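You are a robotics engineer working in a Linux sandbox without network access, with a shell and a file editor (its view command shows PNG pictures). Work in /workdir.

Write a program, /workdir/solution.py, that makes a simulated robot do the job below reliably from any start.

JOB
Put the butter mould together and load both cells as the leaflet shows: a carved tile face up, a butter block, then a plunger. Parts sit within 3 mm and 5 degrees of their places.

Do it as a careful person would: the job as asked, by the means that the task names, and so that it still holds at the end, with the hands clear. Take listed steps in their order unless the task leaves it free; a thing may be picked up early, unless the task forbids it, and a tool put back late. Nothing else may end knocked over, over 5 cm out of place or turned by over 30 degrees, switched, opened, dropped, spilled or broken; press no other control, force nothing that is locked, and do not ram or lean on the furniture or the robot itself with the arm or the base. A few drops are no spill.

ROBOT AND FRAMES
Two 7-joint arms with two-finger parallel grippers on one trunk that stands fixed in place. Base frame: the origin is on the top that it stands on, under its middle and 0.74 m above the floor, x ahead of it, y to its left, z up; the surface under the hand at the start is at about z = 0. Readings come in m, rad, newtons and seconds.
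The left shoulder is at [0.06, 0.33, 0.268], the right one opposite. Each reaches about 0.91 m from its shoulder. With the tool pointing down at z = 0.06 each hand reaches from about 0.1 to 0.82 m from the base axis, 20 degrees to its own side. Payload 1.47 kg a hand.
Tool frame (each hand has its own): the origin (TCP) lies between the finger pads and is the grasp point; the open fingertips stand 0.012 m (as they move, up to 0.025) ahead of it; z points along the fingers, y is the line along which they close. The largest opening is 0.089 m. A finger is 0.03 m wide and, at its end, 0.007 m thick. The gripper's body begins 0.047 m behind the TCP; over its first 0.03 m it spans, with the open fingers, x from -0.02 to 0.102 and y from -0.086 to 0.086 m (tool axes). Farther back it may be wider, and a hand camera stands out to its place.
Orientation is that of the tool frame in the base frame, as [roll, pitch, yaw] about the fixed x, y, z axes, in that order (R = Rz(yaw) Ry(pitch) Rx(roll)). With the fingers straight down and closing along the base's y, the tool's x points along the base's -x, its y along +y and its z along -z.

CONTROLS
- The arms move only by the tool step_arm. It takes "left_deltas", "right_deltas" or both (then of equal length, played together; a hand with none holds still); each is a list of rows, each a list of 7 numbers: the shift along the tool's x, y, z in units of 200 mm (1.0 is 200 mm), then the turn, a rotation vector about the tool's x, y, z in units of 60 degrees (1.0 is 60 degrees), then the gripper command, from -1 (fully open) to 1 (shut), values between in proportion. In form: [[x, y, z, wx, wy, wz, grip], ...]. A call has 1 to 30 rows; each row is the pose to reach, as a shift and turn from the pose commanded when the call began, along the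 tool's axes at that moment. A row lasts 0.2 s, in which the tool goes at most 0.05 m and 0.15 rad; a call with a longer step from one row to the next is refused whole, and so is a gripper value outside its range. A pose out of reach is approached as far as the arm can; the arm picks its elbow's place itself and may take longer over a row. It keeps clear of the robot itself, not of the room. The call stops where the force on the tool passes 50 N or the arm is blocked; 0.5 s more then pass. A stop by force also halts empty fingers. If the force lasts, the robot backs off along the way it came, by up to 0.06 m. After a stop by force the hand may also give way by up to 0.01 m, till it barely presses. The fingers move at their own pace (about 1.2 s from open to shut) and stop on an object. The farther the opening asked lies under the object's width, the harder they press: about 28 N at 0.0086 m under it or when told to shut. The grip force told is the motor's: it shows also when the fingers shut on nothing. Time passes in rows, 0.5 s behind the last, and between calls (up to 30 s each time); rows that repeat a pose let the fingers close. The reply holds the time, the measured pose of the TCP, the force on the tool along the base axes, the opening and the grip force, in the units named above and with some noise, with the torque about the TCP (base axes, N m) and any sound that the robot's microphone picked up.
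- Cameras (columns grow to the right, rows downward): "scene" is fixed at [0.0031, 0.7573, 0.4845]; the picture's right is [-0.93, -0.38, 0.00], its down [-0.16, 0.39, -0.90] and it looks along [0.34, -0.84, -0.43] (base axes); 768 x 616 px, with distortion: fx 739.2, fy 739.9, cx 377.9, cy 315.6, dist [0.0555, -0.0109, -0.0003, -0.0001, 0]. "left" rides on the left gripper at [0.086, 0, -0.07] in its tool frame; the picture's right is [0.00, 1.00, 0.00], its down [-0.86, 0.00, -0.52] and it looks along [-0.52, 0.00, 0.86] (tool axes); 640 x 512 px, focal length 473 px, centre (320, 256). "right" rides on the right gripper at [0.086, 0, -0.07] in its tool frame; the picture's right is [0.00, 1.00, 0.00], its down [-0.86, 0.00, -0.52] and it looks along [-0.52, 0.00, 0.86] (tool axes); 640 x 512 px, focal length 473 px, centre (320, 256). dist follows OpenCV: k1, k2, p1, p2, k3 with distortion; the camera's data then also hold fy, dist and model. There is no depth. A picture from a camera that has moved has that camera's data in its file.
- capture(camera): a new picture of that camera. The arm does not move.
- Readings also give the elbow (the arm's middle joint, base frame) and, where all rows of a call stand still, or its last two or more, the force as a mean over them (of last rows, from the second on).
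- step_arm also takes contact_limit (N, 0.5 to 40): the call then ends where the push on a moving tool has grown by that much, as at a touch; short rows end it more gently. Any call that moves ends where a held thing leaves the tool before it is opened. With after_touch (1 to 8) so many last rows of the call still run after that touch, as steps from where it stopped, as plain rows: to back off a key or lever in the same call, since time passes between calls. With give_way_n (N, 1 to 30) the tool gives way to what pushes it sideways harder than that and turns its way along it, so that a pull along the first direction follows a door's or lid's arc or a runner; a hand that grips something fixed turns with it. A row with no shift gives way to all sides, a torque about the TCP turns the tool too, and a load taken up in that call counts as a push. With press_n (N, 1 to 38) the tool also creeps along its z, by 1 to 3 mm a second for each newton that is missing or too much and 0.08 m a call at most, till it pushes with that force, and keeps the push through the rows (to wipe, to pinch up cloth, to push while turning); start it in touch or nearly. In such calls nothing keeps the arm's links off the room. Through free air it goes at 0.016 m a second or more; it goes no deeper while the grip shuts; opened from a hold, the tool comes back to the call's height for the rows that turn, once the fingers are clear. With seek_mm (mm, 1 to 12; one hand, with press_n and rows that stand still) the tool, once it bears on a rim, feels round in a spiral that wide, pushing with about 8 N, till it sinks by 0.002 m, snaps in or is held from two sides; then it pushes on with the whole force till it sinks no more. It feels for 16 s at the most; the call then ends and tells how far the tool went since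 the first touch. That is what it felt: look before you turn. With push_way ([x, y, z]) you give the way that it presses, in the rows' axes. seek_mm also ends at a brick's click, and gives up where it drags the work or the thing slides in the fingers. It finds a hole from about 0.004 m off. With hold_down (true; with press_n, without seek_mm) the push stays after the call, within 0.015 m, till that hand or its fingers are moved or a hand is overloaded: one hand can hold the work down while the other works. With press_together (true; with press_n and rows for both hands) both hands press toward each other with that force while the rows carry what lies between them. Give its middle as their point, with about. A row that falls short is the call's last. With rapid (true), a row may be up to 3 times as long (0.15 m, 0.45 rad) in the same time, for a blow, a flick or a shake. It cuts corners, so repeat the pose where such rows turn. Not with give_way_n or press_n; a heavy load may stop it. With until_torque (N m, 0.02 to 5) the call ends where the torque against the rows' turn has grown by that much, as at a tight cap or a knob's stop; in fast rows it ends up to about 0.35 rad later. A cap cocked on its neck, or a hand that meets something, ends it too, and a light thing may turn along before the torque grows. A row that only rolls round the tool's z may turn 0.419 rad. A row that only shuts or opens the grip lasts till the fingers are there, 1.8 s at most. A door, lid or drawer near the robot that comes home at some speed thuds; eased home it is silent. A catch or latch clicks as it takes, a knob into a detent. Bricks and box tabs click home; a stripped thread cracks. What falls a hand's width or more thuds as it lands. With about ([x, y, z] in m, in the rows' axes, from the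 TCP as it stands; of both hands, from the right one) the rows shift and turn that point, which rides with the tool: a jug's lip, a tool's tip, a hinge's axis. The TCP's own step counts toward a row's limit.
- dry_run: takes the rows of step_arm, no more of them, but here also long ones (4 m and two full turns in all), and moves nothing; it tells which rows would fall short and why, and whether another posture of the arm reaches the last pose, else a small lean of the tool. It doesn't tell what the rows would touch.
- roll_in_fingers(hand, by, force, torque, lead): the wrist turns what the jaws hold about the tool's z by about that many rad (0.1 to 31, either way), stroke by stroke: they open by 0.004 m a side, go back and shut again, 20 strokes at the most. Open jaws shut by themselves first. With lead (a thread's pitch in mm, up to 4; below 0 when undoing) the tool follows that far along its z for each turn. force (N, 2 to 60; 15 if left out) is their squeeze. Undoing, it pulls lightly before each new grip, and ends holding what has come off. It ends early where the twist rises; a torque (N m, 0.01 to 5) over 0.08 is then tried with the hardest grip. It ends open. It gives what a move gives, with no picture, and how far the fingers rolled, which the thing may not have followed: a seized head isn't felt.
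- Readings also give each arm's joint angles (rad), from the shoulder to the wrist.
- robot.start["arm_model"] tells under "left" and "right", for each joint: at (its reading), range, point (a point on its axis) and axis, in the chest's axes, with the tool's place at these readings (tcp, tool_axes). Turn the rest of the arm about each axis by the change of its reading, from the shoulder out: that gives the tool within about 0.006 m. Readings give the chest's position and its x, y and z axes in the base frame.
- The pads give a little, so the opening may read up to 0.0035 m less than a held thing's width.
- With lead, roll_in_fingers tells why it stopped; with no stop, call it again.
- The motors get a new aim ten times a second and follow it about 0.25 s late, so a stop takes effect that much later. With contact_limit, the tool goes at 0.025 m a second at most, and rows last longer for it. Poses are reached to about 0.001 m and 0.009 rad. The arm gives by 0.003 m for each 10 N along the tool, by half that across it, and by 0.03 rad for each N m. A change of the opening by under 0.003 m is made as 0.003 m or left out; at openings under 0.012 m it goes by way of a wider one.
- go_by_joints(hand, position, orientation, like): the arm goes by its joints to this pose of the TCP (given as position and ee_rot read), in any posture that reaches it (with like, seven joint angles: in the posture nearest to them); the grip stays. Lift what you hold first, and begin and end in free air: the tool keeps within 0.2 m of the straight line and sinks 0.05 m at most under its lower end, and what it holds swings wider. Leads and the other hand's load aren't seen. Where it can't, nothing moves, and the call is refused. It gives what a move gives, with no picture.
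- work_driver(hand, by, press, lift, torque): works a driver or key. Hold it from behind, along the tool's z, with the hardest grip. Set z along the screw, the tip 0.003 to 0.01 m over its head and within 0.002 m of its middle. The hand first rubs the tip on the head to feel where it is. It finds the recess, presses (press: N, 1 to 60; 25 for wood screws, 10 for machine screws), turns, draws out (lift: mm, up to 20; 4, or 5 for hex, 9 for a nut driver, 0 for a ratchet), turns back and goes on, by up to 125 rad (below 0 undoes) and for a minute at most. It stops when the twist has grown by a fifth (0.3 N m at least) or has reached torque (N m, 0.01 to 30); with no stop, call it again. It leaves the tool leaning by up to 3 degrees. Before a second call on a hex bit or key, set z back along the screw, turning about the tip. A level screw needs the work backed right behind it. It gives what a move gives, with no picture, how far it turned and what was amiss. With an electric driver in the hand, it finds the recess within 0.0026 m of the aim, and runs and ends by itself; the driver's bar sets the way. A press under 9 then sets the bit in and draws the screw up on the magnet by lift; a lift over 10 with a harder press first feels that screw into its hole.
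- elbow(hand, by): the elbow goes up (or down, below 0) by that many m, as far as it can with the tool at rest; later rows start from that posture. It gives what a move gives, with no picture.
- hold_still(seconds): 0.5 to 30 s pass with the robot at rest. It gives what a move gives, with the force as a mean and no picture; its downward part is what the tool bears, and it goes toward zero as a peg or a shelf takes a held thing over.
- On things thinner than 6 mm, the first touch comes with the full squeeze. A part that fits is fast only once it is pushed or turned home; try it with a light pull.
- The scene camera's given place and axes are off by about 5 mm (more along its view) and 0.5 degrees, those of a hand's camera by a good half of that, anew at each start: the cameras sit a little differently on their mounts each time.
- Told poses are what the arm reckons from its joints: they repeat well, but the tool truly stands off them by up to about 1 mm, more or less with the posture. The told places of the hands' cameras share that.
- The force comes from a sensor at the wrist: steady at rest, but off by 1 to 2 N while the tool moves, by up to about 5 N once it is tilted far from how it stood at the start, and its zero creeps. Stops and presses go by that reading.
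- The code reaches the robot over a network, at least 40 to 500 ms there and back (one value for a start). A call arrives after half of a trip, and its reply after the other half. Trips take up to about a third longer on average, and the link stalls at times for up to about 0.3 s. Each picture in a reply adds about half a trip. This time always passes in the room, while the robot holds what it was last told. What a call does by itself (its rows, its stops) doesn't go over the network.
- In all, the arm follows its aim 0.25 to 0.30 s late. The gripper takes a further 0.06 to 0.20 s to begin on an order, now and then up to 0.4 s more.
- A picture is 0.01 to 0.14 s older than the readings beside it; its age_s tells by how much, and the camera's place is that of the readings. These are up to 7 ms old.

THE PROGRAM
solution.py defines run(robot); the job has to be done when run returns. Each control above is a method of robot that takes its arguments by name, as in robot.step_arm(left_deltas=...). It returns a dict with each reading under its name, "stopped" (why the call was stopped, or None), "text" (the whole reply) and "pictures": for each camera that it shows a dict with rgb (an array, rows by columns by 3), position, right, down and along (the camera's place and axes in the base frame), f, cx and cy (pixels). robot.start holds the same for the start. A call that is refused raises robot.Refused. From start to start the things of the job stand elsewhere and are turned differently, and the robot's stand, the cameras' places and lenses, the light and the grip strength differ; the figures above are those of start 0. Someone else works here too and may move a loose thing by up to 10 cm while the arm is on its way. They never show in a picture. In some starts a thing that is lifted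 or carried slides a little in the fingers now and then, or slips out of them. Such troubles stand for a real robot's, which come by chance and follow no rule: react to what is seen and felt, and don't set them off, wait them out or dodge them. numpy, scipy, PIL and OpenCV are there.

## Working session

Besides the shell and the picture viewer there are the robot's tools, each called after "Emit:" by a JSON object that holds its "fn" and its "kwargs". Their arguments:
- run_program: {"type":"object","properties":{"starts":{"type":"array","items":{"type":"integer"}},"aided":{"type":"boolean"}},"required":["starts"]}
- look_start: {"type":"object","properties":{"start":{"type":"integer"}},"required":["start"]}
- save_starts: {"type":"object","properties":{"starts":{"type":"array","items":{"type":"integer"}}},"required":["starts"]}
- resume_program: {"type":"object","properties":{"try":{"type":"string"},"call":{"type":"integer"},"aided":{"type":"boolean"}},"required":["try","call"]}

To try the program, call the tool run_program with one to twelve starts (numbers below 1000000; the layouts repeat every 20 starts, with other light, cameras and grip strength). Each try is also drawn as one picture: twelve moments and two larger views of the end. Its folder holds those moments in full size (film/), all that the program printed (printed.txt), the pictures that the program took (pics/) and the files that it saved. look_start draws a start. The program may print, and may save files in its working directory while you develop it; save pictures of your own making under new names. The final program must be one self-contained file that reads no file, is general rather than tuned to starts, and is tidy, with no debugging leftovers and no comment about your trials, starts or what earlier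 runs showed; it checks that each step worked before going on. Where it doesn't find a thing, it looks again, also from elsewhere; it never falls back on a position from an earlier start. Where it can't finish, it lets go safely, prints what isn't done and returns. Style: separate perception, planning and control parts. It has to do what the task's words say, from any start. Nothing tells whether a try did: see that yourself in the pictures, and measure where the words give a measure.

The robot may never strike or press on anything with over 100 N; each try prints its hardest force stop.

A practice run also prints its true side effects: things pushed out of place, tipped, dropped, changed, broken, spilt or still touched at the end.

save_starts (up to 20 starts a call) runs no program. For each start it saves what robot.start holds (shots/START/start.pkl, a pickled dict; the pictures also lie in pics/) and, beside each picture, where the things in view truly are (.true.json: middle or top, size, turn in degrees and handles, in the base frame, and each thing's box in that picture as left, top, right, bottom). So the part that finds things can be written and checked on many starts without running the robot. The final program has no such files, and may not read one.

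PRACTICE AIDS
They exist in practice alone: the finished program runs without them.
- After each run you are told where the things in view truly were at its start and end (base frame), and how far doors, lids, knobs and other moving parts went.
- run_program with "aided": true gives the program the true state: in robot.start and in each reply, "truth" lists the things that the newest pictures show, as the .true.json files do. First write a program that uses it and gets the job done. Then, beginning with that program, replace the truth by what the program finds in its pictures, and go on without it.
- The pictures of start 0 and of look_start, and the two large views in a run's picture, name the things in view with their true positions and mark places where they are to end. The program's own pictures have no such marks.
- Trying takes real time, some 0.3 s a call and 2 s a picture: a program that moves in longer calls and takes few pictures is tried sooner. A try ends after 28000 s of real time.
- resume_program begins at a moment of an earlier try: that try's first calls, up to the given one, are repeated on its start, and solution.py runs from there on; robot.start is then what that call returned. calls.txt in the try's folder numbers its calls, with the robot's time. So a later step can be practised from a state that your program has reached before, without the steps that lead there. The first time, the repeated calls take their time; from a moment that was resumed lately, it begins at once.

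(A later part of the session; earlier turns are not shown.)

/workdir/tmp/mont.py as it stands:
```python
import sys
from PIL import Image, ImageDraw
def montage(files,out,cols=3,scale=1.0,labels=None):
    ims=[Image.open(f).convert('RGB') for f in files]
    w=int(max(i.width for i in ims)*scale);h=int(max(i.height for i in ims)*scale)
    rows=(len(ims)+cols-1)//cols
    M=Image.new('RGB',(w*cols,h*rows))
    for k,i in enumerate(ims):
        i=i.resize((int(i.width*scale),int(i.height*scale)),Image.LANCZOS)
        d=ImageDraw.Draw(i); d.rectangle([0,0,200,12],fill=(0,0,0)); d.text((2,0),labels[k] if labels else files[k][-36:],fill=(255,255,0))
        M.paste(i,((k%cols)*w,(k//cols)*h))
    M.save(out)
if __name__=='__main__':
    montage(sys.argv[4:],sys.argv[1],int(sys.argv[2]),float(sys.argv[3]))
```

```bash
cd /workdir; cat src/60_job.py
```

```text
# ------------------------------------------------------------------- the job

class Trouble(Exception):
    """A step did not work; spot is where to look again."""

    def __init__(self, text, spot=None):
        super().__init__(text)
        self.spot = spot


class Load:
    """A part in a hand: the grasp, the part's pose in the tool's frame, and a pose in which it can be set down."""

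    def __init__(self, arm, shape, grasp, in_hand, origin):
        self.arm, self.shape, self.grasp, self.in_hand, self.origin = arm, shape, grasp, in_hand, origin
        self.knocked = False

    @property
    def thing(self):
        return Thing(self.shape, self.arm.pose @ self.in_hand)

    @property
    def hang(self):
        return max(25, apply(self.in_hand, self.shape.body)[:, 2].max())

    @property
    def held(self):
        return self.arm.gripping and abs(self.arm.opening - self.grasp.width) < 5

    def turn_over(self):
        """From now on, the other end of a plain block counts as its top."""
        self.in_hand, self.origin = self.shape.turned_over(self.in_hand), self.shape.turned_over(self.origin)


class Job:
    def __init__(self, robot):
        self.arms = {side: Arm(robot, side) for side in ("left", "right")}
        self.scene = Scene()
        self.working = None
        self.load = None

    def carried(self):
        return [self.load.thing] if self.load else []

    # Getting about

    def park(self, arm):
        arm.rise_to(230)
        arm.travel(hand_pose((300, 480 * arm.sign, 290), rad(70) * arm.sign))

    def take_turn(self, arm):
        if self.working not in (None, arm):
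            self.park(self.working)
        self.working = arm
        arm.untwist()

    def arm_for(self, shape, position):
        arm = self.arms[HANDLING[shape].side]
        if np.linalg.norm(position[:2] - arm.shoulder) > 700:
            arm = min(self.arms.values(), key=lambda other: np.linalg.norm(position[:2] - other.shoulder))
        return arm

    def fly(self, arm, goal):
        """Up, over everything and carefully down to the goal; tells whether it got there untouched.

        Close to its shoulder the arm cannot come down from high up, so there it comes in from the side.
        """
        hang = self.load.hang if self.load else 25
        height = max(thing.body[:, 2].max() for thing in self.scene.things()) + hang + 15
        above = shift(z=max(0, height - goal[2, 3])) @ goal
        aside = shift(*arm.way_out(above[:3, 3], 300)) @ above
        from_aside = arm.way_out(above[:3, 3], 240).any() and arm.aim[2, 3] > above[2, 3] + 40
        if not (arm.rise_to(height, 20) and (not from_aside or arm.travel(aside)) and arm.travel(above)):
            arm.untwist()
            return False
        return above[2, 3] - goal[2, 3] < 0.1 or not arm.feel(goal, 5, 6) and arm.is_at(goal)

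    # Looking

    def view(self, arm, spot, distance=430, wrist=110, heading=None):
        spot = np.array([min(spot[0], 480), spot[1], 0.0])
        spot[:2] += arm.way_out(spot, 225)
        if heading is None:
            heading = arm.azimuth(spot) + arm.sign * rad(wrist)
        arm.rise_to(210, 20)
        if not self.load:
            arm.opening_asked = FULL_OPENING
        arm.travel(viewpoint(arm.camera, spot, distance, heading, 0))
        DBG.tag = 'view'  #DBG
        return arm.picture()

    def overview(self, columns=(330,)):
        pictures = []
        for arm, rows in ((self.arms["left"], (400, 210, 30)), (self.arms["right"], (-500, -320, -130))):
            self.take_turn(arm)
            pictures += [self.view(arm, (x, y), heading=arm.sign * rad(90)) for x in columns for y in rows]
        return pictures

    def calibrate(self, arm):
        self.take_turn(arm)
        for _ in range(3):
            spot = self.scene.base.pose[:3, 3] + [0, 0, 240]
            pictures = []
            for wrist in rad([230, 140, 50]):
                arm.travel(hand_pose(spot, arm.azimuth(spot) + arm.sign * wrist))
                pictures.append(arm.picture())
            pictures.append(self.view(arm, spot, 335))
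            pose = calibrate(pictures)
            if pose is not None:
                return self.scene.move_base(pose)
            self.find_mould(arm)
        raise Trouble("the %s camera does not show the mould's base well enough" % arm.side)

    def survey(self):
        pictures = self.overview()
        if not self.scene.find_base(pictures) and not self.scene.find_base(self.overview((220, 440))):
            raise Trouble("the mould's base is not to be found")
        self.calibrate(self.arms["right"])
        self.calibrate(self.arms["left"])
        self.scene.find_loose(pictures)

    def find_mould(self, arm):
        for aside in ([0, 0], [60, 80], [-60, -80], [-60, 80], [60, -80]):
            picture = self.view(arm, self.scene.base.centre[:2] + aside, 460)
            if self.scene.find_base([picture], self.carried()):
                return
        raise Trouble("the mould is not to be found")

    def view_mould(self, arm, place, distance, wrist=110):
        """A picture from right above a place in the mould, which is looked for if it has been moved."""
        for _ in range(2):
            picture = self.view(arm, (self.scene.base.pose @ place)[:3, 3], distance, wrist)
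            if self.scene.track_base(picture):
                break
            self.find_mould(arm)
        return picture

    def look_round(self, shape, spot):
        """Renews what is known of the loose parts about a spot; one of that shape may have fallen there."""
        arm = self.arm_for(shape, spot)
        self.take_turn(arm)
        spot = np.array([np.clip(spot[0], 230, 430), spot[1]])
        pictures = [self.view(arm, spot + aside, 400) for aside in ([0, 0], [55, 75], [55, -75], [-75, 0])]
        self.scene.find_loose(pictures)
        self.scene.find_fallen(pictures, shape)

    def find_part(self, shape):
        """A loose part of a shape, the nearest to the mould first; None if none is missing there any more."""
        scene = self.scene
        for columns in ((330,), (220, 440), (170, 290, 410), None):
            things = [thing for thing in scene.loose if thing.shape is shape]
            if things or not scene.free_places(shape):
                return min(things, key=lambda thing: np.linalg.norm(thing.centre - scene.base.centre), default=None)
            if columns:
                pictures = self.overview(columns)
                scene.find_loose(pictures)
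                if not any(thing.shape is shape for thing in scene.loose):
                    scene.find_fallen(pictures, shape)
        raise Trouble("no %s is to be found" % shape.name)

    # Picking

    def confirm(self, arm, thing, play, least):
        """Corrects a part's pose from close by; gives how far it was off."""
        picture, others = arm.picture(), self.scene.things(thing)
        fitter = fit_resting if thing.upright else fit_lying
        starts = lookalikes(thing.shape, thing.pose)[:2]
        fits = [fitter([picture], thing.shape, pose, others, play, reaches=(12, 8, 5, 3, 3)) for pose in starts]
        fit = max(fits, key=lambda fit: fit.support)
        print('  ', DBG.tag, tw(inverse(thing.pose) @ fit.pose), [round(f.support, 2) for f in fits], fit.count)  #DBG
        if fit.support < least:
            raise Trouble("the %s is not where it was seen" % thing.shape.name, thing.centre)
        before, thing.pose = thing.centre, fit.pose
        return np.linalg.norm((thing.centre - before)[:2])

    def close_in(self, arm, thing, grasp, outward):
        """From a little way off, brings the open fingers round a part, looking at it on the way."""
        name, before = thing.shape.name, thing.pose
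        DBG.tag = 'hover'  #DBG
        self.confirm(arm, thing, 8 if thing.upright else 2, 0.55)
        if thing.pose[:3, 0] @ before[:3, 0] < 0:
            grasp.pose = turn(z=np.pi) @ grasp.pose
        hand = thing.pose @ grasp.pose
        way, depth = approach_of(thing, hand, outward)
        arm.move(shift(*(way * (depth + 12))) @ hand)
        if arm.feel(hand, 4, 5):
            swing = fingertip_reach(grasp.width) - fingertip_reach(grasp.opened)
            if (arm.pose[:3, 3] - hand[:3, 3]) @ way + swing > 5:
                arm.touched.append(hand)
                raise Trouble("the fingers met something beside the %s" % name, thing.centre)
            arm.move(shift(*(way * (swing + 1))) @ arm.aim)
        elif not arm.is_at(hand):
            arm.unreached.append(hand)
            raise Trouble("the hand did not reach the %s" % name, thing.centre)
        DBG.tag = 'down'  #DBG
        if self.confirm(arm, thing, 2 if thing.upright else 1, 0.45) > 3:
            raise Trouble("the %s has moved" % name, thing.centre)

    def grip(self, arm, thing, grasp, outward):
        """Grips a part from a little way off and gives the load; if that fails, the open hand backs off."""
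        try:
            self.close_in(arm, thing, grasp, outward)
            arm.set_opening(grasp.closed)
            print('   shut', round(arm.opening, 1), arm.reading[arm.side + '_gripper_force'], arm.force, tw(inverse(thing.pose @ grasp.pose) @ arm.pose), arm.reading[arm.side + '_joint angles'])  #DBG
            off = to_twist(inverse(thing.pose @ grasp.pose) @ arm.pose) * [1, 0, 1, 0, 1, 0]
            load = Load(arm, thing.shape, grasp, inverse(grasp.pose @ from_twist(off)), thing.pose)
            if not load.held:
                arm.touched.append(thing.pose @ grasp.pose)
                raise Trouble("the fingers did not close on the %s" % thing.shape.name, thing.centre)
            return load
        except Trouble:
            arm.set_opening(grasp.opened)
            arm.back_off(approach_of(thing, arm.pose, outward)[0])
            raise

    def pick(self, thing, place):
        """Takes a loose part so that it can be fitted."""
        shape = thing.shape
        choice = choose_grasp(self.arms.values(), thing, place, self.scene.things(thing))
        if choice is None:
            raise Trouble("no hand can take the %s as it lies" % shape.name, thing.centre)
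        _, arm, grasp = choice
        self.take_turn(arm)
        print(shape.name, arm.side, 'at', arm.reading['clock'], 'picture', DBG.n, 'cost', round(DBG.cost, 1), 'lean', round(np.degrees(tilt_of(thing.pose @ grasp.pose @ FINGERS_DOWN))), 'wrist', round(np.degrees(arm.wrist_for(thing.pose @ grasp.pose))), 'r', round(np.linalg.norm(thing.centre[:2] - arm.shoulder)), 'width', grasp.width, grasp.fitting)  #DBG
        hand = thing.pose @ grasp.pose
        way, depth = approach_of(thing, hand, UP)
        arm.opening_asked = grasp.opened
        if not self.fly(arm, shift(*(way * (depth + 25))) @ hand):
            arm.unreached.append(hand)
            raise Trouble("the way to the %s is not free" % shape.name, thing.centre)
        self.load = self.grip(arm, thing, grasp, UP)
        self.load.knocked = not thing.upright
        self.scene.loose.remove(thing)
        arm.move(shift(*(14 * way)) @ arm.aim, 5)
        self.check_load()
        if not grasp.fitting:
            self.hand_over()
        if shape is TILE:
            self.turn_face_up()

    def turn_face_up(self):
        for _ in range(2):
            if shows_carving(self.look_at_load(), self.load.thing.pose):
                return
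            self.load.turn_over()
            self.hand_over()

    def hand_over(self):
        """Rights the load: the other hand takes it in mid-air with a fitting grasp."""
        load = self.load
        giver, shape = load.arm, load.shape
        taker = next(arm for arm in self.arms.values() if arm is not giver)
        loose = min(load.grasp.width + 6, FULL_OPENING)
        if shape.reversible and not choose_taking_grasp(shape, inverse(load.in_hand), loose):
            load.turn_over()
        giving = inverse(load.in_hand)
        grasp = choose_taking_grasp(shape, giving, loose)
        if grasp is None:
            raise Trouble("the other hand cannot take the %s" % shape.name, load.origin[:3, 3])
        giver.rise_to(280, 20)
        self.check_load()
        taker.rise_to(280)
        taker.set_opening(grasp.opened)
        beside_mould = (340, np.clip(self.scene.base.centre[1] + 240 * giver.sign, -240, 240))
        hands = (giving, grasp.pose) if giver.side == "left" else (grasp.pose, giving)
        try:
            for pose in meeting_poses(shape, beside_mould, *hands):
                if (taker.linkage.plain_posture(pose @ grasp.pose) is not None and giver.swing_to(pose @ giving)
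                        and taker.swing_to(pose @ grasp.pose @ shift(z=-130))):
                    break
            else:
                raise Trouble("the hands cannot meet", load.origin[:3, 3])
            self.check_load()
            thing, outward = load.thing, -taker.pose[:3, 2]
            way, depth = approach_of(thing, thing.pose @ grasp.pose, outward)
            taker.move(shift(*(way * (depth + 25))) @ thing.pose @ grasp.pose, 20)
            self.load = self.grip(taker, thing, grasp, outward)
            lay = Thing(shape, load.origin)
            self.load.origin = shift(*lay.centre[:2], lay.body[:, 2].min()) @ turn(z=yaw_of(lay.pose))
            self.load.knocked = True
            giver.set_opening(loose)
        except Trouble as trouble:
            raise Trouble(str(trouble), trouble.spot if self.load is None else load.origin[:3, 3])
        finally:
            self.working = self.load.arm if self.load else giver
            empty = taker if self.working is giver else giver
            empty.back_off(-empty.pose[:3, 2])
            empty.move(empty.aim @ shift(z=-60))
            empty.swing_home()
            self.park(empty)
            self.working.swing_home()
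        self.check_load()

    def check_load(self):
        load = self.load
        if not load.held:
            spot = load.thing.centre
            print('LOST', load.shape.name, spot.round(), load.arm.opening, load.arm.reading['clock'])  #DBG
            self.let_go(load.grasp.width + 2 * HANDLING[load.shape].gaps[1])
            raise Trouble("the %s slipped out of the fingers" % load.shape.name, spot)

    def look_at_load(self):
        """Measures the held part's pose in the hand; gives the picture."""
        load = self.load
        self.check_load()
        DBG.tag = 'over'  #DBG
        picture = load.arm.picture()
        fit = fit_held(picture, load.shape, load.in_hand, self.scene.things(), load.knocked and load.shape is not BUTTER)
        if fit.support > 0.45:
            load.in_hand = fit.pose
        return picture

    def let_go(self, opening):
        load, self.load = self.load, None
        load.arm.set_opening(opening)
        load.arm.back_off(approach_of(load.thing, load.arm.pose, UP)[0])

    def put_back(self):
        """Sets the held part down where it was taken from or, failing that, right below."""
        load = self.load
        goal = load.origin @ inverse(load.in_hand)
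        if self.fly(load.arm, shift(z=20) @ goal):
            load.arm.feel(shift(z=-6) @ goal, 2, 4)
            if load.arm.pose[2, 3] - goal[2, 3] > 3 and load.shape in (WALL, BOARD) and load.grasp.fitting:
                load.arm.seek(5)
        else:
            load.arm.feel(shift(z=-load.thing.body[:, 2].min() - 3) @ load.arm.aim, 4, 4)
        self.scene.loose.append(load.thing)
        self.let_go(load.grasp.opened)

    # Fitting

    def bring_over(self, place):
        """Carries the load to just above its place; gives the part's seat as seen from there."""
        load, scene = self.load, self.scene
        arm, shape = load.arm, load.shape
        for _ in range(5):
            seat = min(seatings(shape, place, load.in_hand),
                       key=lambda pose: strain(arm, scene.base.pose @ pose @ inverse(load.in_hand)))
            goal = shift(z=HANDLING[shape].entry + 12) @ scene.base.pose @ seat @ inverse(load.in_hand)
            near = np.linalg.norm((inverse(goal) @ arm.pose)[:2, 3]) < 15
            arrived = arm.move(goal, 10) if near else self.fly(arm, goal)
            picture = self.look_at_load()
            if scene.track_base(picture, [load.thing]):
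                if shape in (BOARD, YOKE):
                    scene.track_walls(picture, [load.thing])
                if arrived:
                    return seat_for(scene, shape, place) @ inverse(place) @ seat
            else:
                self.find_mould(arm)
        raise Trouble("the hand does not get over the mould")

    def lower_into(self, seat, search):
        """Lines the load up and lowers it by touch, feeling round for the slot if told to; tells whether it went in."""
        load = self.load
        arm, shape, handling = load.arm, load.shape, HANDLING[load.shape]
        goal = seat @ inverse(load.in_hand)
        foot = shape.body[shape.body[:, 2] < 0.1]

        def misfit(tool):
            misses = apply(inverse(seat) @ tool @ load.in_hand, foot) - foot
            return (np.abs(misses[:, :2]) / (0.55 * handling.play)).max()

        def height():
            return (inverse(seat) @ load.thing.pose)[2, 3]

        def stops_before(level, step, limit):
            target = shift(z=max(level, handling.lowest - fingertip_height(goal, arm.opening))) @ goal
            return arm.aim[2, 3] - target[2, 3] > step and arm.feel(target, step, limit)

        arm.settle(shift(z=handling.entry + 3) @ goal, misfit)
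        self.check_load()
        goal = shift(z=goal[2, 3] - arm.pose[2, 3]) @ arm.pose
        if not (stops_before(handling.entry - 4, 1, 3) or stops_before(4, 3, 5)):
            stops_before(-handling.press, 1, 4)
        print('   down to', tw(inverse(seat) @ load.thing.pose), arm.force, arm.reading[arm.side + '_moment'])  #DBG
        if search and handling.home < height() < handling.entry + 2.5:
            arm.seek(5)
            print('   sought to', tw(inverse(seat) @ load.thing.pose), arm.force)  #DBG
        self.check_load()
        return height() < handling.home

    def put(self, place):
        """Fits the load into its place and lets go of it; gives the part as it should now sit."""
        load = self.load
        handling = HANDLING[load.shape]
        for attempt, nudge in enumerate(NUDGES):
            seat = self.bring_over(place)
            search = attempt > 1 and load.shape in (TILE, WALL, BOARD)
            if self.lower_into(seat @ shift(*(nudge * handling.play)), search):
                self.let_go(handling.width + 2 * handling.gaps[1])
                self.scene.seated.append(Thing(load.shape, seat, place))
                return self.scene.seated[-1]
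            load.knocked = True
        raise Trouble("the %s does not go in" % load.shape.name, seat[:3, 3])

    def centre_butter(self, arm, thing):
        """The fingers cannot follow butter down its cell, so it lands askew; a light touch slides it to the middle."""
        for wrist in (110, 110, 150, 70, 110, 150):
            picture = self.view_mould(arm, thing.place, 320, wrist)
            seat = self.scene.base.pose @ thing.place
            pose = locate_butter(picture, seat)
            if pose is None:
                continue
            distance, angle = misplacement(BUTTER, pose, seat)
            if distance < 1.4 and angle < rad(3):
                return
            hand = choose_touch(arm, Thing(BUTTER, pose), 16)
            arm.opening_asked = 16
            if self.fly(arm, shift(z=5) @ hand) and arm.feel(shift(z=-4) @ hand, 0.5, 1.5):
                arm.wipe(seat @ inverse(pose), 3)
            arm.back_off()
        print("A butter block may lie off the middle of its cell.")

    def inspect(self, arm, thing):
        """Checks a part just let go of, from where the hand is and, in doubt, from both sides."""
        scene, astray = self.scene, []
        DBG.tag = 'check'  #DBG
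        for wrist in (None, 60, 200):
            picture = arm.picture() if wrist is None else self.view_mould(arm, thing.place, 340, wrist)
            scene.track_base(picture)
            pose = scene.fit_seated(picture, thing)
            if pose is not None and is_placed(thing.shape, pose, scene.base.pose @ thing.place):
                return
            astray += [] if pose is None else [pose]
        if len(astray) > 1:
            scene.seated.remove(thing)
            scene.loose.append(Thing(thing.shape, astray[0]))
            raise Trouble("the %s does not sit in its place" % thing.shape.name)

    def fit_next(self, shape):
        """Fits one more part of a shape, or gets things back in order after a trouble."""
        thing = self.find_part(shape)
        if thing is None:
            return
        place = self.scene.free_places(shape)[0]
        try:
            self.pick(thing, self.scene.base.pose @ place)
            thing = self.put(place)
            if shape is not BUTTER:
                self.inspect(self.working, thing)
        except Trouble as trouble:
            print("Trying again:", trouble)
            if self.load:
                self.put_back()
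            if trouble.spot is None:
                self.find_mould(self.working)
            else:
                self.look_round(shape, trouble.spot)

    def check_all(self):
        picture = self.view_mould(self.working, np.eye(4), 360)
        for thing in self.scene.seated:
            pose = self.scene.fit_seated(picture, thing)
            if pose is not None and not is_placed(thing.shape, pose, self.scene.base.pose @ thing.place, 4.5):
                print("A %s may be out of its place." % thing.shape.name)

    def assemble(self):
        self.survey()
        for shape, places in LEAFLET.items():
            for _ in range(len(places) + 7):
                if self.scene.free_places(shape):
                    self.fit_next(shape)
            if self.scene.free_places(shape):
                raise Trouble("the %s could not be fitted" % shape.name)
            for thing in self.scene.seated if shape is BUTTER else ():
                if thing.shape is BUTTER:
                    self.centre_butter(self.working, thing)
        self.check_all()

    def withdraw(self):
        if self.load:
            self.put_back()
        if self.working:
            self.park(self.working)


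def run(robot):
    job = Job(robot)
    try:
        job.assemble()
        print("The mould is put together and both cells are loaded.")
    except Trouble as trouble:
        missing = ["%d x %s" % (count, shape.name) for shape, count in job.scene.unseated().items() if count]
        print("Not done: %s. Not fitted: %s." % (trouble, ", ".join(missing)))
    job.withdraw()
```

```bash
cd /workdir; grep -c swing runs/032_*/log.txt; echo; awk '/^yoke/{f=1} /^butter/{f=0} f' runs/032_start227/log.txt | cut -c1-220 | head -90
```

```text
runs/032_start220/log.txt:1
runs/032_start221/log.txt:0
runs/032_start222/log.txt:1
runs/032_start223/log.txt:2
runs/032_start224/log.txt:1
runs/032_start226/log.txt:0
runs/032_start227/log.txt:0
runs/032_start228/log.txt:1
runs/032_start229/log.txt:0
runs/032_start232/log.txt:1
runs/032_start233/log.txt:1
runs/032_start235/log.txt:1

yoke left at 356.0 picture 44 cost 1.9 lean 18 wrist 197 r 164 width 16 True
   hover [-0.97  0.85 -0.62 -0.    0.   -0.1 ] [1.0] 72
   down [-0.34  0.44  0.41 -0.    0.   -0.03] [0.96] 72
   shut 16.0 25.7 [-0.1 -0.2  0.1] [ 0.88  0.61  0.49 -0.44 -0.21 -0.  ] [-0.59, -0.524, 0.609, 2.991, 0.44, 0.967, -0.117]
   held tight [ 0.23 -0.59 -1.34  0.02 -0.15  0.27] 0.92 0.92 50 *
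   base [ 0.04 -0.1  -0.1   0.   -0.   -0.34] 0.78 231
   wall [-0.08  0.22  0.08 -0.18 -0.    0.12] 0.97 65
   wall [-0.    0.05 -0.01 -0.13  0.    0.03] 1.0 38
   settled 6 1.01
   down to [ 0.96 -0.56  8.36 -0.06  0.05 -0.2 ] [-0.4 -0.3  0.1] [0.03, -0.04, -0.03]
   held tight [-0.33 -0.07  0.08  0.01 -0.05  0.04] 0.9 0.91 50 *
   held wide  [-0.54 -0.07  0.3   0.02 -0.2   0.01] 0.9 0.9 50 
   base [ 0.15 -0.22 -0.08  0.   -0.01 -0.04] 0.81 232
   wall [-0.09  0.26  0.08 -0.21 -0.    0.17] 0.98 65
   wall [-0.    0.01  0.   -0.07  0.    0.02] 1.0 37
   settled 0 0.72
   down to [ 0.23 -0.13  8.27 -0.06  0.1  -0.2 ] [ 0.2 -0.7 -0.1] [0.07, 0.01, -0.01]
   held tight [-1.   -0.03 -0.04  0.02  0.29 -0.05] 0.94 0.94 48 *
   held wide  [-1.21 -0.02  0.06  0.02  0.36 -0.07] 0.94 0.94 48 
   base [-0.07 -0.12 -0.03 -0.    0.    0.02] 0.8 230
   wall [-0.06  0.23  0.07 -0.18 -0.    0.14] 0.96 64
   wall [-0.    0.01 -0.   -0.04  0.    0.04] 0.97 37
   settled 1 0.39
   stopped: stopped in row 4 (left hand): the force on the tool changed by as much as was asked; the comman [187.7 -76.9 135.9] [-0.3 -0.4  0.1] 16.0
   down to [ 0.03 -0.14 18.81 -0.14 -0.19  0.02] [-0.3 -0.4  0.1] [0.1, -0.05, -0.04]
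   held tight [ 0.1  -0.05 -0.37  0.   -0.21 -0.1 ] 0.98 0.98 48 *
   held wide  [-0.29  0.01  0.2   0.01 -0.7  -0.06] 0.98 0.98 48 
   base [0.08 0.2  0.22 0.   0.   0.03] 0.83 231
   wall [-0.14  0.22  0.06 -0.17 -0.    0.09] 0.95 65
   wall [-0.    0.02 -0.   -0.05  0.    0.04] 1.0 37
   settled 0 0.93
   stopped: stopped in row 7 (left hand): the force on the tool changed by as much as was asked; the comman [187.3 -75.9 142.9] [-0.1 -0.4 -0.2] 16.0
   down to [ 0.04 -0.47 26.03  0.41  0.31  0.19] [-0.1 -0.4 -0.2] [0.04, -0.02, -0.02]
   held tight [-0.12  0.06  0.19 -0.   -0.17  0.07] 0.96 0.96 48 *
   held wide  [-0.47  0.09  0.64  0.01 -0.53  0.06] 0.98 0.98 48 
   base [-0.21 -0.14 -0.03  0.    0.   -0.05] 0.81 212
   wall [-0.04  0.21  0.04 -0.16 -0.    0.12] 1.0 65
   wall [-0.    0.03 -0.   -0.07  0.    0.02] 1.0 38
   settled 1 0.52
   down to [-0.1   0.13  8.23  0.14  0.19 -0.22] [-0.1 -0.5  0.1] [0.04, -0.03, -0.02]
   held tight [-0.11  0.    0.15 -0.   -0.14 -0.03] 0.98 0.98 48 *
   held wide  [-1.02  0.03  1.54  0.01 -1.28 -0.13] 0.92 0.95 48 
   base [ 0.1  -0.01 -0.01  0.   -0.   -0.09] 0.77 214
   wall [-0.05  0.16  0.04 -0.13 -0.    0.13] 0.98 65
   wall [-0.    0.07 -0.01 -0.13  0.    0.04] 1.0 37
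   settled 2 0.84
   down to [ 0.22  0.01  8.33  0.14 -0.08  0.09] [-0.3  0.1 -0.1] [0.06, -0.01, -0.02]
   held tight [-0.05  0.01  0.08 -0.   -0.1  -0.  ] 0.98 0.98 48 *
   held wide  [-0.26  0.03  0.35  0.01 -0.3  -0.02] 1.0 1.0 48 
   base [-0.02  0.43 -0.15  0.    0.    0.3 ] 0.83 214
   wall [-0.29  0.11  0.05 -0.01 -0.    0.05] 0.99 65
   wall [-0.    0.03 -0.   -0.1   0.    0.  ] 1.0 38
   settled 0 0.28
   down to [-0.07  0.23  8.19  0.14 -0.09 -0.02] [-0.3 -0.2 -0.2] [0.02, -0.03, -0.03]
   held tight [-0.01 -0.02  0.04  0.   -0.07 -0.05] 0.98 0.99 48 *
   held wide  [-0.1  -0.02  0.15  0.01 -0.16 -0.06] 0.98 0.99 48 
   base [-0.16 -0.68  0.15 -0.   -0.   -0.14] 0.83 233
   wall [-0.11  0.24  0.07 -0.2  -0.    0.08] 0.96 64
   wall [ 0.   -0.01  0.01 -0.05  0.    0.02] 1.0 37
   settled 0 0.55
   stopped: stopped in row 4 (left hand): the force on the tool changed by as much as was asked; the comman [188.4 -77.9 137.2] [-0.1 -0.4 -0.2] 16.0
   down to [-0.02  0.74 19.79  0.14 -0.14  0.02] [-0.1 -0.4 -0.2] [0.04, -0.01, -0.02]
   held tight [ 0.58 -0.07 -1.01  0.02 -0.34 -0.05] 0.94 0.9 50 
   held wide  [ 0.01 -0.01  0.01  0.   -1.28 -0.06] 1.0 1.0 48 *
   base [ 0.07  0.26 -0.04  0.   -0.   -0.01] 0.8 234
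   wall [-0.1   0.23  0.08 -0.17 -0.    0.12] 0.99 65
   wall [ 0.   -0.02  0.01 -0.04  0.    0.01] 1.0 37
   settled 0 0.25
   stopped: stopped in row 8 (left hand): the force on the tool changed by as much as was asked; the comman [188.  -75.6 143.7] [-0.8 -0.7  0.3] 16.0
   down to [ 0.07 -0.47 26.27 -0.04  0.28  0.02] [-0.8 -0.7  0.3] [0.09, 0.01, 0.0]
   held tight [-0.    0.01  0.01 -0.   -0.01  0.03] 1.0 1.0 48 *
   held wide  [-0.02  0.02  0.04 -0.   -0.03  0.03] 1.0 1.0 48 
   base [ 0.09 -0.09 -0.07 -0.    0.   -0.07] 0.82 223
   wall [-0.09  0.18  0.06 -0.11 -0.    0.13] 0.99 65
   wall [-0.    0.06 -0.01 -0.12  0.    0.02] 1.0 37
   settled 2 0.43
   down to [ 0.01 -0.34  8.5   0.52  0.07  0.11] [ 0.  -0.2 -0.2] [0.01, 0.0, 0.0]
   held tight [-0.   -0.    0.01 -0.   -0.01  0.  ] 1.0 1.0 48 *
   held wide  [-0.01 -0.    0.02 -0.   -0.02  0.  ] 1.0 1.0 48 
   base [-0.13  0.38  0.14  0.    0.    0.39] 0.76 213
   wall [-0.1   0.06  0.01  0.    0.   -0.04] 0.98 65
   wall [-0.02  0.22 -0.04 -0.35  0.    0.  ] 1.0 40
   settled 1 0.66
   down to [-0.81 -0.16  7.94 -0.04  0.07  0.19] [-0.3  0.  -0.2] [0.08, 0.02, -0.01]
Trying again: the yoke does not go in
   stopped: stopped in row 13 (left hand): the force on the tool changed by as much as was asked; the comma [231.9 330.5  54.2] [ 0.1 -0.5  0.3] 16.0
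loose [('lock', [237, -363, 2], 1.0), ('nger', [362, -426, 3], 1.0), ('yoke', [208, 380, 3], 1.0), ('nger', [252, -435, 2], 0.97), ('lock', [353, -332, 1], 0.95), ('yoke', [223, 328, 4], 0.8)]
fallen [('yoke', [208, 380, 21], 0, 1.0), ('yoke', [223, 328, 22], 0, 0.8)]
yoke left at 538.2 picture 61 cost 1.9 lean 18 wrist 197 r 163 width 16 True
   hover [ 1.44 -1.45 -0.96 -0.    0.    0.06] [0.99] 72
```

```bash
cd /workdir; for s in 235 220 221 222 223 224 226 228 229 232 233; do echo == $s; awk '/^yoke/{f=1} /^butter/{f=0} f' runs/032_start$s/log.txt | grep -E '^yoke|down to|stopped|Trying|check' | cut -c1-200 | head -14; done
```

```text
== 235
yoke left at 378.4 picture 49 cost 0.7 lean 0 wrist 197 r 253 width 16 True
   down to [-0.71 -0.13  6.44 -0.11 -0.1  -0.15] [ 0.  -0.3 -0.1] [0.05, 0.01, 0.0]
   down to [ 0.14  0.4   6.31 -0.12 -0.02  0.18] [-0.4 -0.7 -0.4] [0.11, -0.05, 0.0]
   down to [ 0.35 -0.02  6.05  0.22 -0.06  0.13] [-0.1 -0.4 -0.2] [0.09, -0.05, -0.01]
   down to [ 0.16 -0.29  6.03  0.27  0.06  0.06] [-0.3 -0.4  0. ] [0.06, -0.04, -0.01]
   down to [ 0.24 -0.01  6.05  0.03  0.    0.17] [-0.3 -0.5 -0.6] [0.08, -0.03, 0.0]
   down to [ 0.03 -0.15  5.67 -0.04 -0.01 -0.16] [-0.2 -0.5 -0.1] [0.07, -0.01, -0.02]
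   check [-0.34 -0.17 -0.35  0.45  0.59  0.09] 0.89 77 0.5 0.8
yoke left at 463.4 picture 58 cost 0.7 lean 0 wrist 185 r 242 width 16 True
   down to [ 0.33  0.05  5.78  0.24 -0.07  0.05] [-0.1 -0.2 -0.1] [0.03, 0.0, -0.01]
   check [0.1  0.06 0.02 0.49 0.13 0.23] 0.77 77 0.4 0.6
== 220
yoke left at 385.3 picture 47 cost 1.5 lean 12 wrist 43 r 213 width 16 True
   down to [-0.35 -0.51  5.3  -0.31  0.36  0.12] [0.9 0.  2.3] [0.03, -0.1, 0.06]
   check [-0.2   0.68  0.43 -0.28 -0.01  0.6 ] 0.91 77 1.0 0.4
yoke left at 415.8 picture 51 cost 2.2 lean 12 wrist 211 r 179 width 16 True
   down to [-0.06 -0.05  6.04  0.12  0.02 -0.01] [-0.1  0.3  1.3] [0.05, -0.08, 0.01]
   down to [-0.23  0.89  5.7   0.14  0.13 -0.13] [-0.2  0.1 -0.1] [0.01, -0.13, -0.01]
   check [ 0.06 -0.87 -0.3   0.19  0.76 -0.01] 0.99 77 1.0 0.8
== 221
yoke left at 320.2 picture 44 cost 1.3 lean 12 wrist 177 r 183 width 16 True
   down to [-0.91  0.91  5.47 -0.08  0.11  0.14] [ 0.3  0.  -0.2] [0.0, 0.03, -0.01]
   check [-0.04 -0.16 -0.54 -0.19  0.88 -0.05] 0.97 77 0.6 1.1
yoke left at 356.4 picture 48 cost 1.1 lean 12 wrist 161 r 194 width 16 True
   down to [-0.63  0.62  5.46 -0.02  0.13 -0.08] [-0.2 -0.4 -0.1] [0.09, -0.05, -0.03]
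   check [ 0.53  0.08  0.27  0.2  -0.11 -0.02] 1.0 77 0.4 0.4
== 222
yoke left at 354.9 picture 51 cost 0.4 lean 0 wrist 192 r 250 width 16 True
   down to [ 0.05  0.28 -3.81  0.02  0.   -0.02] [ 0.4 -0.2  0.3] [0.0, 0.04, -0.01]
   check [ 0.24  0.54  0.18  0.75 -0.01  0.08] 0.96 77 0.3 0.8
yoke left at 396.1 picture 55 cost 0.3 lean 0 wrist 180 r 244 width 16 True
   down to [-0.39  0.11  4.31  0.06 -0.02  0.24] [ 0.3 -0.2  0.2] [0.0, 0.03, -0.01]
   check [-0.5   0.14 -0.13  0.42 -0.29  0.05] 0.96 77 0.7 0.5
== 223
yoke left at 462.4 picture 53 cost 0.6 lean 0 wrist 203 r 253 width 16 True
   down to [-0.13 -0.59  9.05 -0.08  0.07 -0.22] [-0.6 -0.2 -0.3] [0.0, -0.07, 0.0]
   down to [-0.5  -0.56  4.7  -0.08  0.06  0.1 ] [-1.6 -0.3  0.8] [-0.04, -0.06, -0.01]
   check [-2.91 -1.77  0.68  1.17  1.04 -0.07] 0.29 69 3.5 1.6
   check [-0.07 -1.57  1.85  0.97 -0.07 -0.01] 0.49 60 2.7 1.0
   check [-0.04 -1.28  1.86  1.01 -0.03 -0.06] 0.31 101 2.5 1.0
yoke left at 516.7 picture 60 cost 0.9 lean 6 wrist 191 r 236 width 16 True
   down to [ 0.8  -0.17  7.25 -0.1  -0.49 -0.12] [-1.6  0.3  2.3] [-0.06, -0.1, -0.03]
   down to [ 0.69 -0.6   7.1  -0.12 -0.12 -0.05] [-2.3  0.   3. ] [-0.11, -0.09, -0.06]
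   down to [ 0.13 -1.16  7.09 -0.14  0.03 -0.2 ] [-1.4 -0.3  1.8] [-0.03, 0.0, -0.04]
   down to [ 0.83 -0.66  7.89 -0.15 -0.04 -0.03] [-1.6 -0.1  2.9] [-0.02, -0.03, -0.01]
   down to [ 0.81 -0.39  7.38 -0.05  0.01 -0.22] [-1.2 -0.5  2.2] [0.08, 0.0, 0.02]
   down to [ 0.49 -0.53  6.2  -0.06 -0.02 -0.1 ] [-0.7 -0.6 -0.4] [0.04, 0.0, -0.02]
   down to [ 0.98 -0.64  7.82 -0.06 -0.02 -0.21] [-1.8 -0.7  2.8] [0.12, -0.06, 0.01]
== 224
yoke left at 434.6 picture 50 cost 1.2 lean 12 wrist 193 r 204 width 16 True
   down to [-0.06  0.32  5.04 -0.18 -0.14  0.07] [0.3 0.2 0. ] [0.04, 0.02, 0.02]
   check [-0.8  -0.53 -0.97  0.62  0.61  0.22] 0.9 77 1.4 0.9
yoke left at 473.1 picture 54 cost 1.1 lean 12 wrist 178 r 199 width 16 True
   down to [-0.16 -0.04  4.76 -0.19 -0.01  0.06] [ 0.8 -0.1  0.3] [-0.02, 0.07, 0.04]
   check [-0.89 -0.31 -0.73 -0.17  0.32 -0.22] 0.84 73 1.2 0.5
== 226
yoke left at 439.3 picture 56 cost 0.9 lean 6 wrist 159 r 236 width 16 True
   down to [0.31 0.01 5.06 0.02 0.1  0.03] [-0.3 -0.7 -0.1] [0.1, -0.05, 0.02]
   check [ 0.86 -0.26 -0.53 -0.08 -0.75 -0.44] 0.95 77 0.9 0.9
yoke left at 475.4 picture 60 cost 0.5 lean 0 wrist 148 r 262 width 16 True
   down to [-0.33  0.41  5.81  0.    0.13  0.04] [-0.3 -0.5  0.1] [0.09, -0.06, 0.0]
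   down to [-0.17 -0.3   5.39 -0.05  0.09  0.03] [-0.4 -0.5 -0.1] [0.06, -0.07, 0.0]
   check [-0.37  0.15 -0.17  0.03  0.66 -0.01] 0.91 77 0.2 0.7
== 228
yoke left at 459.1 picture 52 cost 0.4 lean 0 wrist 166 r 253 width 16 True
   down to [-0.74  0.1  -3.56  0.07  0.08  0.01] [ 1.   0.  -0.3] [0.0, 0.06, 0.01]
   check [ 0.49 -1.18  0.29 -0.17 -0.1  -0.2 ] 0.89 77 1.2 0.3
yoke left at 505.6 picture 56 cost 0.3 lean 0 wrist 155 r 272 width 16 True
   down to [-0.49  0.2  -4.09 -0.03  0.05  0.02] [ 1.4  0.6 -0.6] [-0.06, 0.11, 0.0]
   check [-0.34  0.02 -0.04  0.05 -0.06 -0.28] 0.9 77 0.3 0.2
== 229
yoke left at 314.1 picture 45 cost 1.8 lean 18 wrist 169 r 171 width 16 True
   stopped: stopped in row 5 (left hand): the force on the tool changed by as much as was asked; the comman [317.1 -54.5 138.5] [ 0.6 -0.2 -0.4] 15.9
   down to [-0.72  0.26 18.    0.08  0.03 -0.1 ] [ 0.6 -0.2 -0.4] [0.03, 0.05, 0.01]
   stopped: stopped in row 5 (left hand): the force on the tool changed by as much as was asked; the comman [317.9 -54.4 137.1] [ 0.6 -0.2 -0.4] 15.9
   down to [-0.34  0.11 16.04 -0.22 -0.24  0.04] [ 0.6 -0.2 -0.4] [0.05, 0.04, 0.02]
   stopped: stopped in row 5 (left hand): the force on the tool changed by as much as was asked; the comman [316.7 -53.9 138. ] [ 0.7  0.  -0.1] 15.9
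   down to [-0.74 -0.09 17.7   0.16  0.21 -0.  ] [ 0.7  0.  -0.1] [0.05, 0.05, 0.01]
   stopped: stopped in row 5 (left hand): the force on the tool changed by as much as was asked; the comman [317.6 -54.9 137.3] [ 0.6 -0.1 -0.3] 15.9
   down to [-0.16 -0.15 16.98 -0.24 -0.07  0.08] [ 0.6 -0.1 -0.3] [0.04, 0.05, 0.01]
   stopped: stopped in row 5 (left hand): the force on the tool changed by as much as was asked; the comman [317.9 -54.4 137.2] [ 0.5 -0.2 -0.3] 15.9
   down to [ 0.37  0.26 17.27 -0.14 -0.06 -0.02] [ 0.5 -0.2 -0.3] [0.03, 0.05, 0.01]
   stopped: stopped in row 5 (left hand): the force on the tool changed by as much as was asked; the comman [316.2 -53.4 136.8] [ 1.1 -0.3 -0.6] 15.9
   down to [ 0.44  0.32 17.02  0.4  -0.11  0.03] [ 1.1 -0.3 -0.6] [0.04, 0.01, 0.0]
   stopped: stopped in row 5 (left hand): the force on the tool changed by as much as was asked; the comman [316.2 -54.6 136.3] [ 0.8  0.  -0.3] 15.9
== 232
yoke left at 476.9 picture 49 cost 1.7 lean 12 wrist 196 r 179 width 16 True
   down to [ 0.46  0.38  6.26  0.22 -0.16 -0.14] [-0.8 -0.6 -0.9] [0.09, -0.17, 0.01]
   down to [-0.28 -0.19  4.86 -0.04  0.17  0.35] [-0.6 -1.3 -0.8] [0.18, -0.2, 0.02]
   check [-0.37  0.13 -0.23  0.33  0.71  0.06] 0.99 77 0.3 0.8
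yoke left at 536.1 picture 54 cost 1.9 lean 18 wrist 179 r 171 width 16 True
   down to [ 0.08 -0.82  5.98  0.09  0.04 -0.09] [-1.6 -1.3 -0.7] [0.18, -0.26, 0.05]
   down to [ 0.11 -0.37  6.53 -0.28 -0.03 -0.06] [-1.5 -1.2 -0.3] [0.17, -0.25, 0.04]
   down to [ 0.35  0.35  6.77 -0.15  0.07  0.08] [-0.8 -0.9 -0.8] [0.17, -0.29, 0.06]
   down to [-0.4   0.16  6.71 -0.02  0.04  0.07] [-1.7 -1.2 -0.6] [0.17, -0.28, 0.04]
   down to [-0.55  0.25  6.29  0.17  0.21  0.04] [-1.8 -1.4 -0.5] [0.19, -0.22, 0.06]
   down to [-0.02  0.35  5.64  0.01 -0.02  0.15] [-1.8 -1.5 -0.7] [0.22, -0.29, 0.05]
   check [-0.19 -0.23 -0.59  0.1   0.65  0.44] 0.85 75 0.6 0.7
== 233
yoke left at 411.2 picture 56 cost 1.1 lean 6 wrist 199 r 219 width 16 True
   down to [-0.97 -0.53  7.26  0.01  0.02  0.16] [-0.4 -0.6  1.3] [0.01, 0.13, 0.08]
   down to [-0.66 -0.63  6.57 -0.04  0.03 -0.06] [-0.3 -0.2 -0.3] [-0.04, 0.04, 0.05]
   down to [-0.57 -0.78  5.31  0.01 -0.   -0.05] [ 0.3 -0.1 -0.5] [-0.03, 0.13, 0.02]
   check [ 0.78  1.07  0.17  0.16  0.64 -0.24] 0.99 77 1.6 0.7
yoke left at 467.0 picture 62 cost 1.1 lean 6 wrist 185 r 208 width 16 True
   down to [-0.33 -0.31  6.06 -0.04  0.3  -0.12] [ 0.  -0.5  1.8] [0.03, 0.19, 0.07]
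   down to [ 0.86 -0.28  6.92 -0.13 -0.08  0.11] [-0.5 -0.3  2.3] [0.06, 0.18, 0.06]
   stopped: stopped in row 7 (left hand): the force on the tool changed by as much as was asked; the comman [429.8 -13.  126.3] [-0.4 -0.1 -0.6] 16.0
   down to [ 0.19  0.02  7.33 -0.16 -0.01  0.14] [-0.4 -0.1 -0.6] [0.03, 0.09, 0.02]
   down to [ 0.39 -0.65  6.71  0.01 -0.05 -0.11] [-0.8 -0.4  3.6] [0.08, 0.21, 0.08]
   down to [ 0.55 -0.57  5.55 -0.14  0.3  -0.12] [-0.8 -0.6  3.4] [0.05, 0.25, 0.11]
   check [-0.67  0.14 -0.52  0.16  0.55  0.34] 0.87 70 0.7 0.6
```

```bash
cd /workdir; ls runs/032_start223 | grep -v '^p[0-9]' ; awk '/^yoke/{f=1} /^butter/{f=0} f' runs/032_start223/log.txt | cut -c1-200 | head -60; cat tmp/dbg.py; cat tmp/show.py; cat tmp/t25.py
```

```text
calls.txt
film
film.png
log.txt
pics
printed.txt
solution.py
yoke left at 462.4 picture 53 cost 0.6 lean 0 wrist 203 r 253 width 16 True
   hover [-0.97  2.   -0.2  -0.    0.    0.05] [0.93] 74
   down [ 0.54  0.19 -0.44  0.    0.    0.03] [1.0] 69
   shut 16.1 25.3 [-0.3 -0.3 -0.1] [-0.6   0.39 -0.68 -0.03 -0.17 -0.23] [0.094, -0.398, 0.29, 3.002, 0.222, 0.536, 0.258]
   held tight [-0.06  0.65 -5.68  0.01 -0.07  0.16] 0.66 0.72 46 *
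   base [ 0.3   0.72  0.14 -0.01  0.    0.09] 0.76 260
   wall [-0.05 -0.07  0.    0.16 -0.   -0.08] 0.97 61
   wall [ 0.04 -0.04 -0.   -0.03  0.    0.  ] 0.83 59
   settled 0 0.98
   down to [-0.13 -0.59  9.05 -0.08  0.07 -0.22] [-0.6 -0.2 -0.3] [0.0, -0.07, 0.0]
   held tight [-0.87  0.41  2.77 -0.   -0.05  0.04] 0.76 0.8 56 
   held wide  [-1.82  0.67  6.06  0.   -0.74 -0.23] 0.98 0.99 57 *
   base [-0.18  0.22 -0.33 -0.01 -0.   -0.2 ] 0.82 256
   wall [-0.06  0.04  0.01  0.07 -0.   -0.07] 0.95 61
   wall [ 0.12 -0.02 -0.01 -0.03  0.    0.03] 0.71 58
   settled 0 0.77
   down to [-0.5  -0.56  4.7  -0.08  0.06  0.1 ] [-1.6 -0.3  0.8] [-0.04, -0.06, -0.01]
   base [ 0.08 -0.47  0.56  0.01  0.    0.09] 0.59 379
   check [-2.91 -1.77  0.68  1.17  1.04 -0.07] 0.29 69 3.5 1.6
   base [ 0.05 -0.34  0.13 -0.02 -0.   -0.02] 0.75 446
   base [ 0.01  0.02 -0.01  0.   -0.    0.01] 0.76 442
   check [-0.07 -1.57  1.85  0.97 -0.07 -0.01] 0.49 60 2.7 1.0
   base [-0.91  0.75 -0.74  0.01  0.01  0.04] 0.76 601
   base [ 0.01 -0.02 -0.03 -0.    0.   -0.01] 0.76 585
   check [-0.04 -1.28  1.86  1.01 -0.03 -0.06] 0.31 101 2.5 1.0
yoke left at 516.7 picture 60 cost 0.9 lean 6 wrist 191 r 236 width 16 True
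   hover [-0.2   0.28 -0.01 -0.    0.    0.12] [0.96] 74
   down [ 0.26  0.11  0.27 -0.    0.    0.03] [0.96] 74
   shut 16.1 28.1 [-0.6  0.3  0. ] [-0.17 -0.42 -0.04  0.22  0.04  0.19] [-0.473, -0.442, 0.674, 2.944, 0.452, 0.71, -0.152]
   held tight [-0.72  0.98 -1.36 -0.02  0.13  0.29] 0.75 0.81 57 *
   base [ 0.66 -0.64  0.31  0.02 -0.   -0.15] 0.8 229
   wall [-0.06 -0.03 -0.01  0.08  0.   -0.04] 0.97 61
   wall [ 0.34 -0.1   0.01  0.12  0.    0.02] 0.89 53
   settled 0 0.61
   down to [ 0.8  -0.17  7.25 -0.1  -0.49 -0.12] [-1.6  0.3  2.3] [-0.06, -0.1, -0.03]
   held tight [-0.15  0.1   0.18 -0.02  0.04 -0.09] 0.75 0.83 59 *
   held wide  [-0.15  0.1   0.15 -0.02  0.09 -0.09] 0.75 0.83 59 
   base [ 0.07 -0.23 -0.02 -0.01 -0.    0.06] 0.79 240
   wall [-0.07  0.02 -0.01  0.05  0.    0.07] 0.98 59
   wall [ 0.29 -0.07  0.03  0.04  0.    0.  ] 0.86 66
   settled 0 0.72
   down to [ 0.69 -0.6   7.1  -0.12 -0.12 -0.05] [-2.3  0.   3. ] [-0.11, -0.09, -0.06]
   held tight [-0.04  0.19  0.03 -0.01  0.03 -0.24] 0.85 0.88 59 *
   held wide  [-0.3   0.33  1.17 -0.01 -1.07 -0.26] 0.88 0.93 59 
   base [ 0.03  0.14 -0.12  0.   -0.   -0.02] 0.8 244
   wall [-0.1   0.02 -0.01  0.03  0.    0.02] 0.98 60
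   wall [ 0.18 -0.05  0.01  0.03  0.   -0.01] 0.83 53
   settled 0 0.76
   down to [ 0.13 -1.16  7.09 -0.14  0.03 -0.2 ] [-1.4 -0.3  1.8] [-0.03, 0.0, -0.04]
   held tight [-0.02  0.12 -0.   -0.02  0.01 -0.17] 0.86 0.9 59 *
   held wide  [-0.01  0.12 -0.03 -0.02  0.04 -0.17] 0.84 0.88 59 
   base [-0.37 -0.02 -0.09 -0.    0.    0.04] 0.81 248
   wall [-0.04  0.   -0.01  0.01  0.   -0.03] 1.0 59
   wall [ 0.23 -0.05  0.01  0.04 -0.   -0.03] 0.9 48
   settled 0 0.61
   down to [ 0.83 -0.66  7.89 -0.15 -0.04 -0.03] [-1.6 -0.1  2.9] [-0.02, -0.03, -0.01]
   held tight [-0.03  0.04  0.05 -0.01  0.01 -0.05] 0.91 0.92 59 *
   held wide  [-0.22  0.11  1.07 -0.02 -1.01  0.06] 0.93 0.96 59 
   base [ 0.28  0.02  0.06 -0.01 -0.    0.01] 0.81 251
   wall [-0.03  0.04  0.02 -0.01  0.   -0.  ] 0.99 60


import pickle, time, builtins, traceback
np.set_printoptions(suppress=True, linewidth=200)
_log = open('log.txt', 'w')
def print(*a):
    builtins.print(*a, file=_log, flush=True)
    t = ' '.join(map(str, a))
    if t[:1].isupper() or t.startswith(('short',)): builtins.print(t[:160])
def tw(pose):
    return (to_twist(pose) * [1, 1, 1, 57.3, 57.3, 57.3]).round(2)
class _Dbg:
    n = 0; t0 = time.time(); tag = ''; save = True; job = None
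    def picture(self, arm, data):
        d = dict(data['pictures'][arm.side]); d['side'] = arm.side; d['opening'] = arm.opening; d['truth'] = data.get('truth'); d['tag'] = self.tag
        d['told_mount'] = arm.camera.told_mount; d['mount'] = arm.camera.mount; d['cast'] = arm.camera.cast; d['clock'] = arm.reading['clock']
        j = self.job
        if j is not None:
            d['things'] = [(t.shape.name, t.pose, t in j.scene.seated) for t in j.scene.things()]
            d['load'] = j.load and (j.load.shape.name, j.load.in_hand)
        self.n += 1
        if self.save:
            d['rgb'] = cv2.imencode('.png', d['rgb'])[1]
            pickle.dump(d, open(f'p{self.n:03d}.pkl', 'wb'))
    def lost(self, load):
        self.tag = 'lost'; load.arm.picture()
DBG = _Dbg()
_init = Job.__init__
def _new(self, robot):
    _init(self, robot); DBG.job = self
Job.__init__ = _new
_run = run
def run(robot):
    _run(robot)
    builtins.print('pictures', DBG.n, 'real', round(time.time() - DBG.t0))
import sys,glob,pickle,cv2; sys.path.insert(0,'/workdir/tmp')
from PIL import Image
from mont import montage
r=glob.glob('/workdir/runs/'+sys.argv[1]+'*')[0]; out=[];lab=[]
for n in sys.argv[4:]:
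    d=pickle.load(open(f'{r}/p{int(n):03d}.pkl','rb')); k=len(out)
    Image.fromarray(cv2.imdecode(d['rgb'],1)).save(f'/workdir/tmp/e{k}.png'); out.append(f'/workdir/tmp/e{k}.png'); lab.append(n+' '+d['tag'])
montage(out,'/workdir/tmp/m1.png',int(sys.argv[2]),float(sys.argv[3]),lab)
import sys; sys.path.insert(0,'/workdir/tmp')
from ds import *
run=sys.argv[1]; SH={s.name:s for s in KIT}
for n in sys.argv[2:]:
    p=loadp(f'/workdir/runs/{run}/p{int(n):03d}.pkl'); d=p.d
    T=[Thing(SH[nm],pose) for nm,pose,seated in d['things'] if seated or nm=='base']
    base=T[0]; ex=[Thing(SH[d['load'][0]],p.tool@d['load'][1])] if d['load'] else []
    out=[]
    for w in [t for t in T if t.shape is WALL]:
        prior=base.pose@min(LEAFLET[WALL],key=lambda pl:np.linalg.norm((base.pose@pl-w.pose)[:3,3]))
        fits=[fit_pose([p],WALL,prior@turn(x=rad(r)),[t for t in T if t is not w]+ex,prior,[0.9,0.4,0.3,rad(2),rad(0.03),rad(0.2)],(5,3,2,2),prior) for r in (0,1.5,3,4.5,-1.5)]
        f=max(fits,key=lambda f:f.support); out.append(f'{tw(inverse(prior)@f.pose)} {f.support:.2f} ({fits[0].support:.2f}) {f.count}')
    print(n,d['tag'],d['load'] and d['load'][0],' | '.join(out))
```

```bash
cd /workdir; python3 tmp/show.py 032_start223 3 0.9 56 57 58 59 60 63; cat tmp/ds.py
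```

```text
import glob,pickle,sys,time
exec(''.join(open(f).read() for f in sorted(glob.glob('/workdir/src/[1-4]*.py'))))
from PIL import Image
np.set_printoptions(suppress=True,linewidth=200,precision=2)
NM={'mould base':BASE,'long mould wall':WALL,'cross board':BOARD,'mould yoke':YOKE,'carved tile':TILE,'butter block':BUTTER,'butter plunger':PLUNGER}
class Cam: pass
DBG=Cam()
def loadp(f,cams=None):
    d=pickle.load(open(f,'rb')); d['rgb']=cv2.imdecode(d['rgb'],1)
    c=Camera.__new__(Camera); c.cast=d.get("cast",np.zeros(2)); c.told_mount=d['told_mount']; c.mount=d['mount']
    if cams is not None: c=cams.setdefault(d['side'],c)
    p=Picture(d,c,d['opening']); p.d=d; return p
def truth(ps):
    T={}
    for p in ps:
        for t in p.d['truth'] or []:
            if t['name'] in NM:
                s=NM[t['name']]; T[t['name'],tuple(t['centre'])]=Thing(s,shift(t['centre'][0]*1000,t['centre'][1]*1000,t['foot_top_z'][0]*1000)@turn(z=rad(t['yaw']+(90 if s in(BOARD,YOKE) else 0))))
    return list(T.values())
def draw(p,things,s=1.0):
    im=cv2.resize(p.d['rgb'],None,fx=s,fy=s,interpolation=cv2.INTER_CUBIC)
    for t in things:
        i=p.visible_edges(t.shape,t.pose,[o for o in things if o is not t])
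        if not len(i): continue
        P=apply(t.pose,t.shape.points[i]); S=t.shape.spans[i]@t.pose[:3,:3].T*.4
        for a,b in zip(p.project(P-S),p.project(P+S)): cv2.line(im,tuple((((a+.5)*s-.5)*16).astype(int)),tuple((((b+.5)*s-.5)*16).astype(int)),(0,255,255),1,cv2.LINE_AA,4)
    return im
def tw(pose):
    return (to_twist(pose) * [1, 1, 1, 57.3, 57.3, 57.3]).round(2)
KIT=[BASE,*LEAFLET]; leaflet_steps=LEAFLET.items
SH={s.name:s for s in KIT}
def believed(p):
    return [Thing(SH[n],pose) for n,pose,_ in p.d['things']]+([Thing(SH[p.d['load'][0]],p.tool@p.d['load'][1])] if p.d.get('load') else [])
def scene_of(p):
    s=Scene(); places=[(sh,pl) for sh,pls in leaflet_steps() for pl in pls]
    for n,pose,seated in p.d['things']:
        t=Thing(SH[n],pose.copy())
        if n=='base': s.base=t
        elif seated:
            t.place=min((pl for sh,pl in places if sh is t.shape),key=lambda pl:np.linalg.norm((s.base.pose@pl)[:3,3]-pose[:3,3])); s.seated.append(t)
        else: s.loose.append(t)
    return s
```

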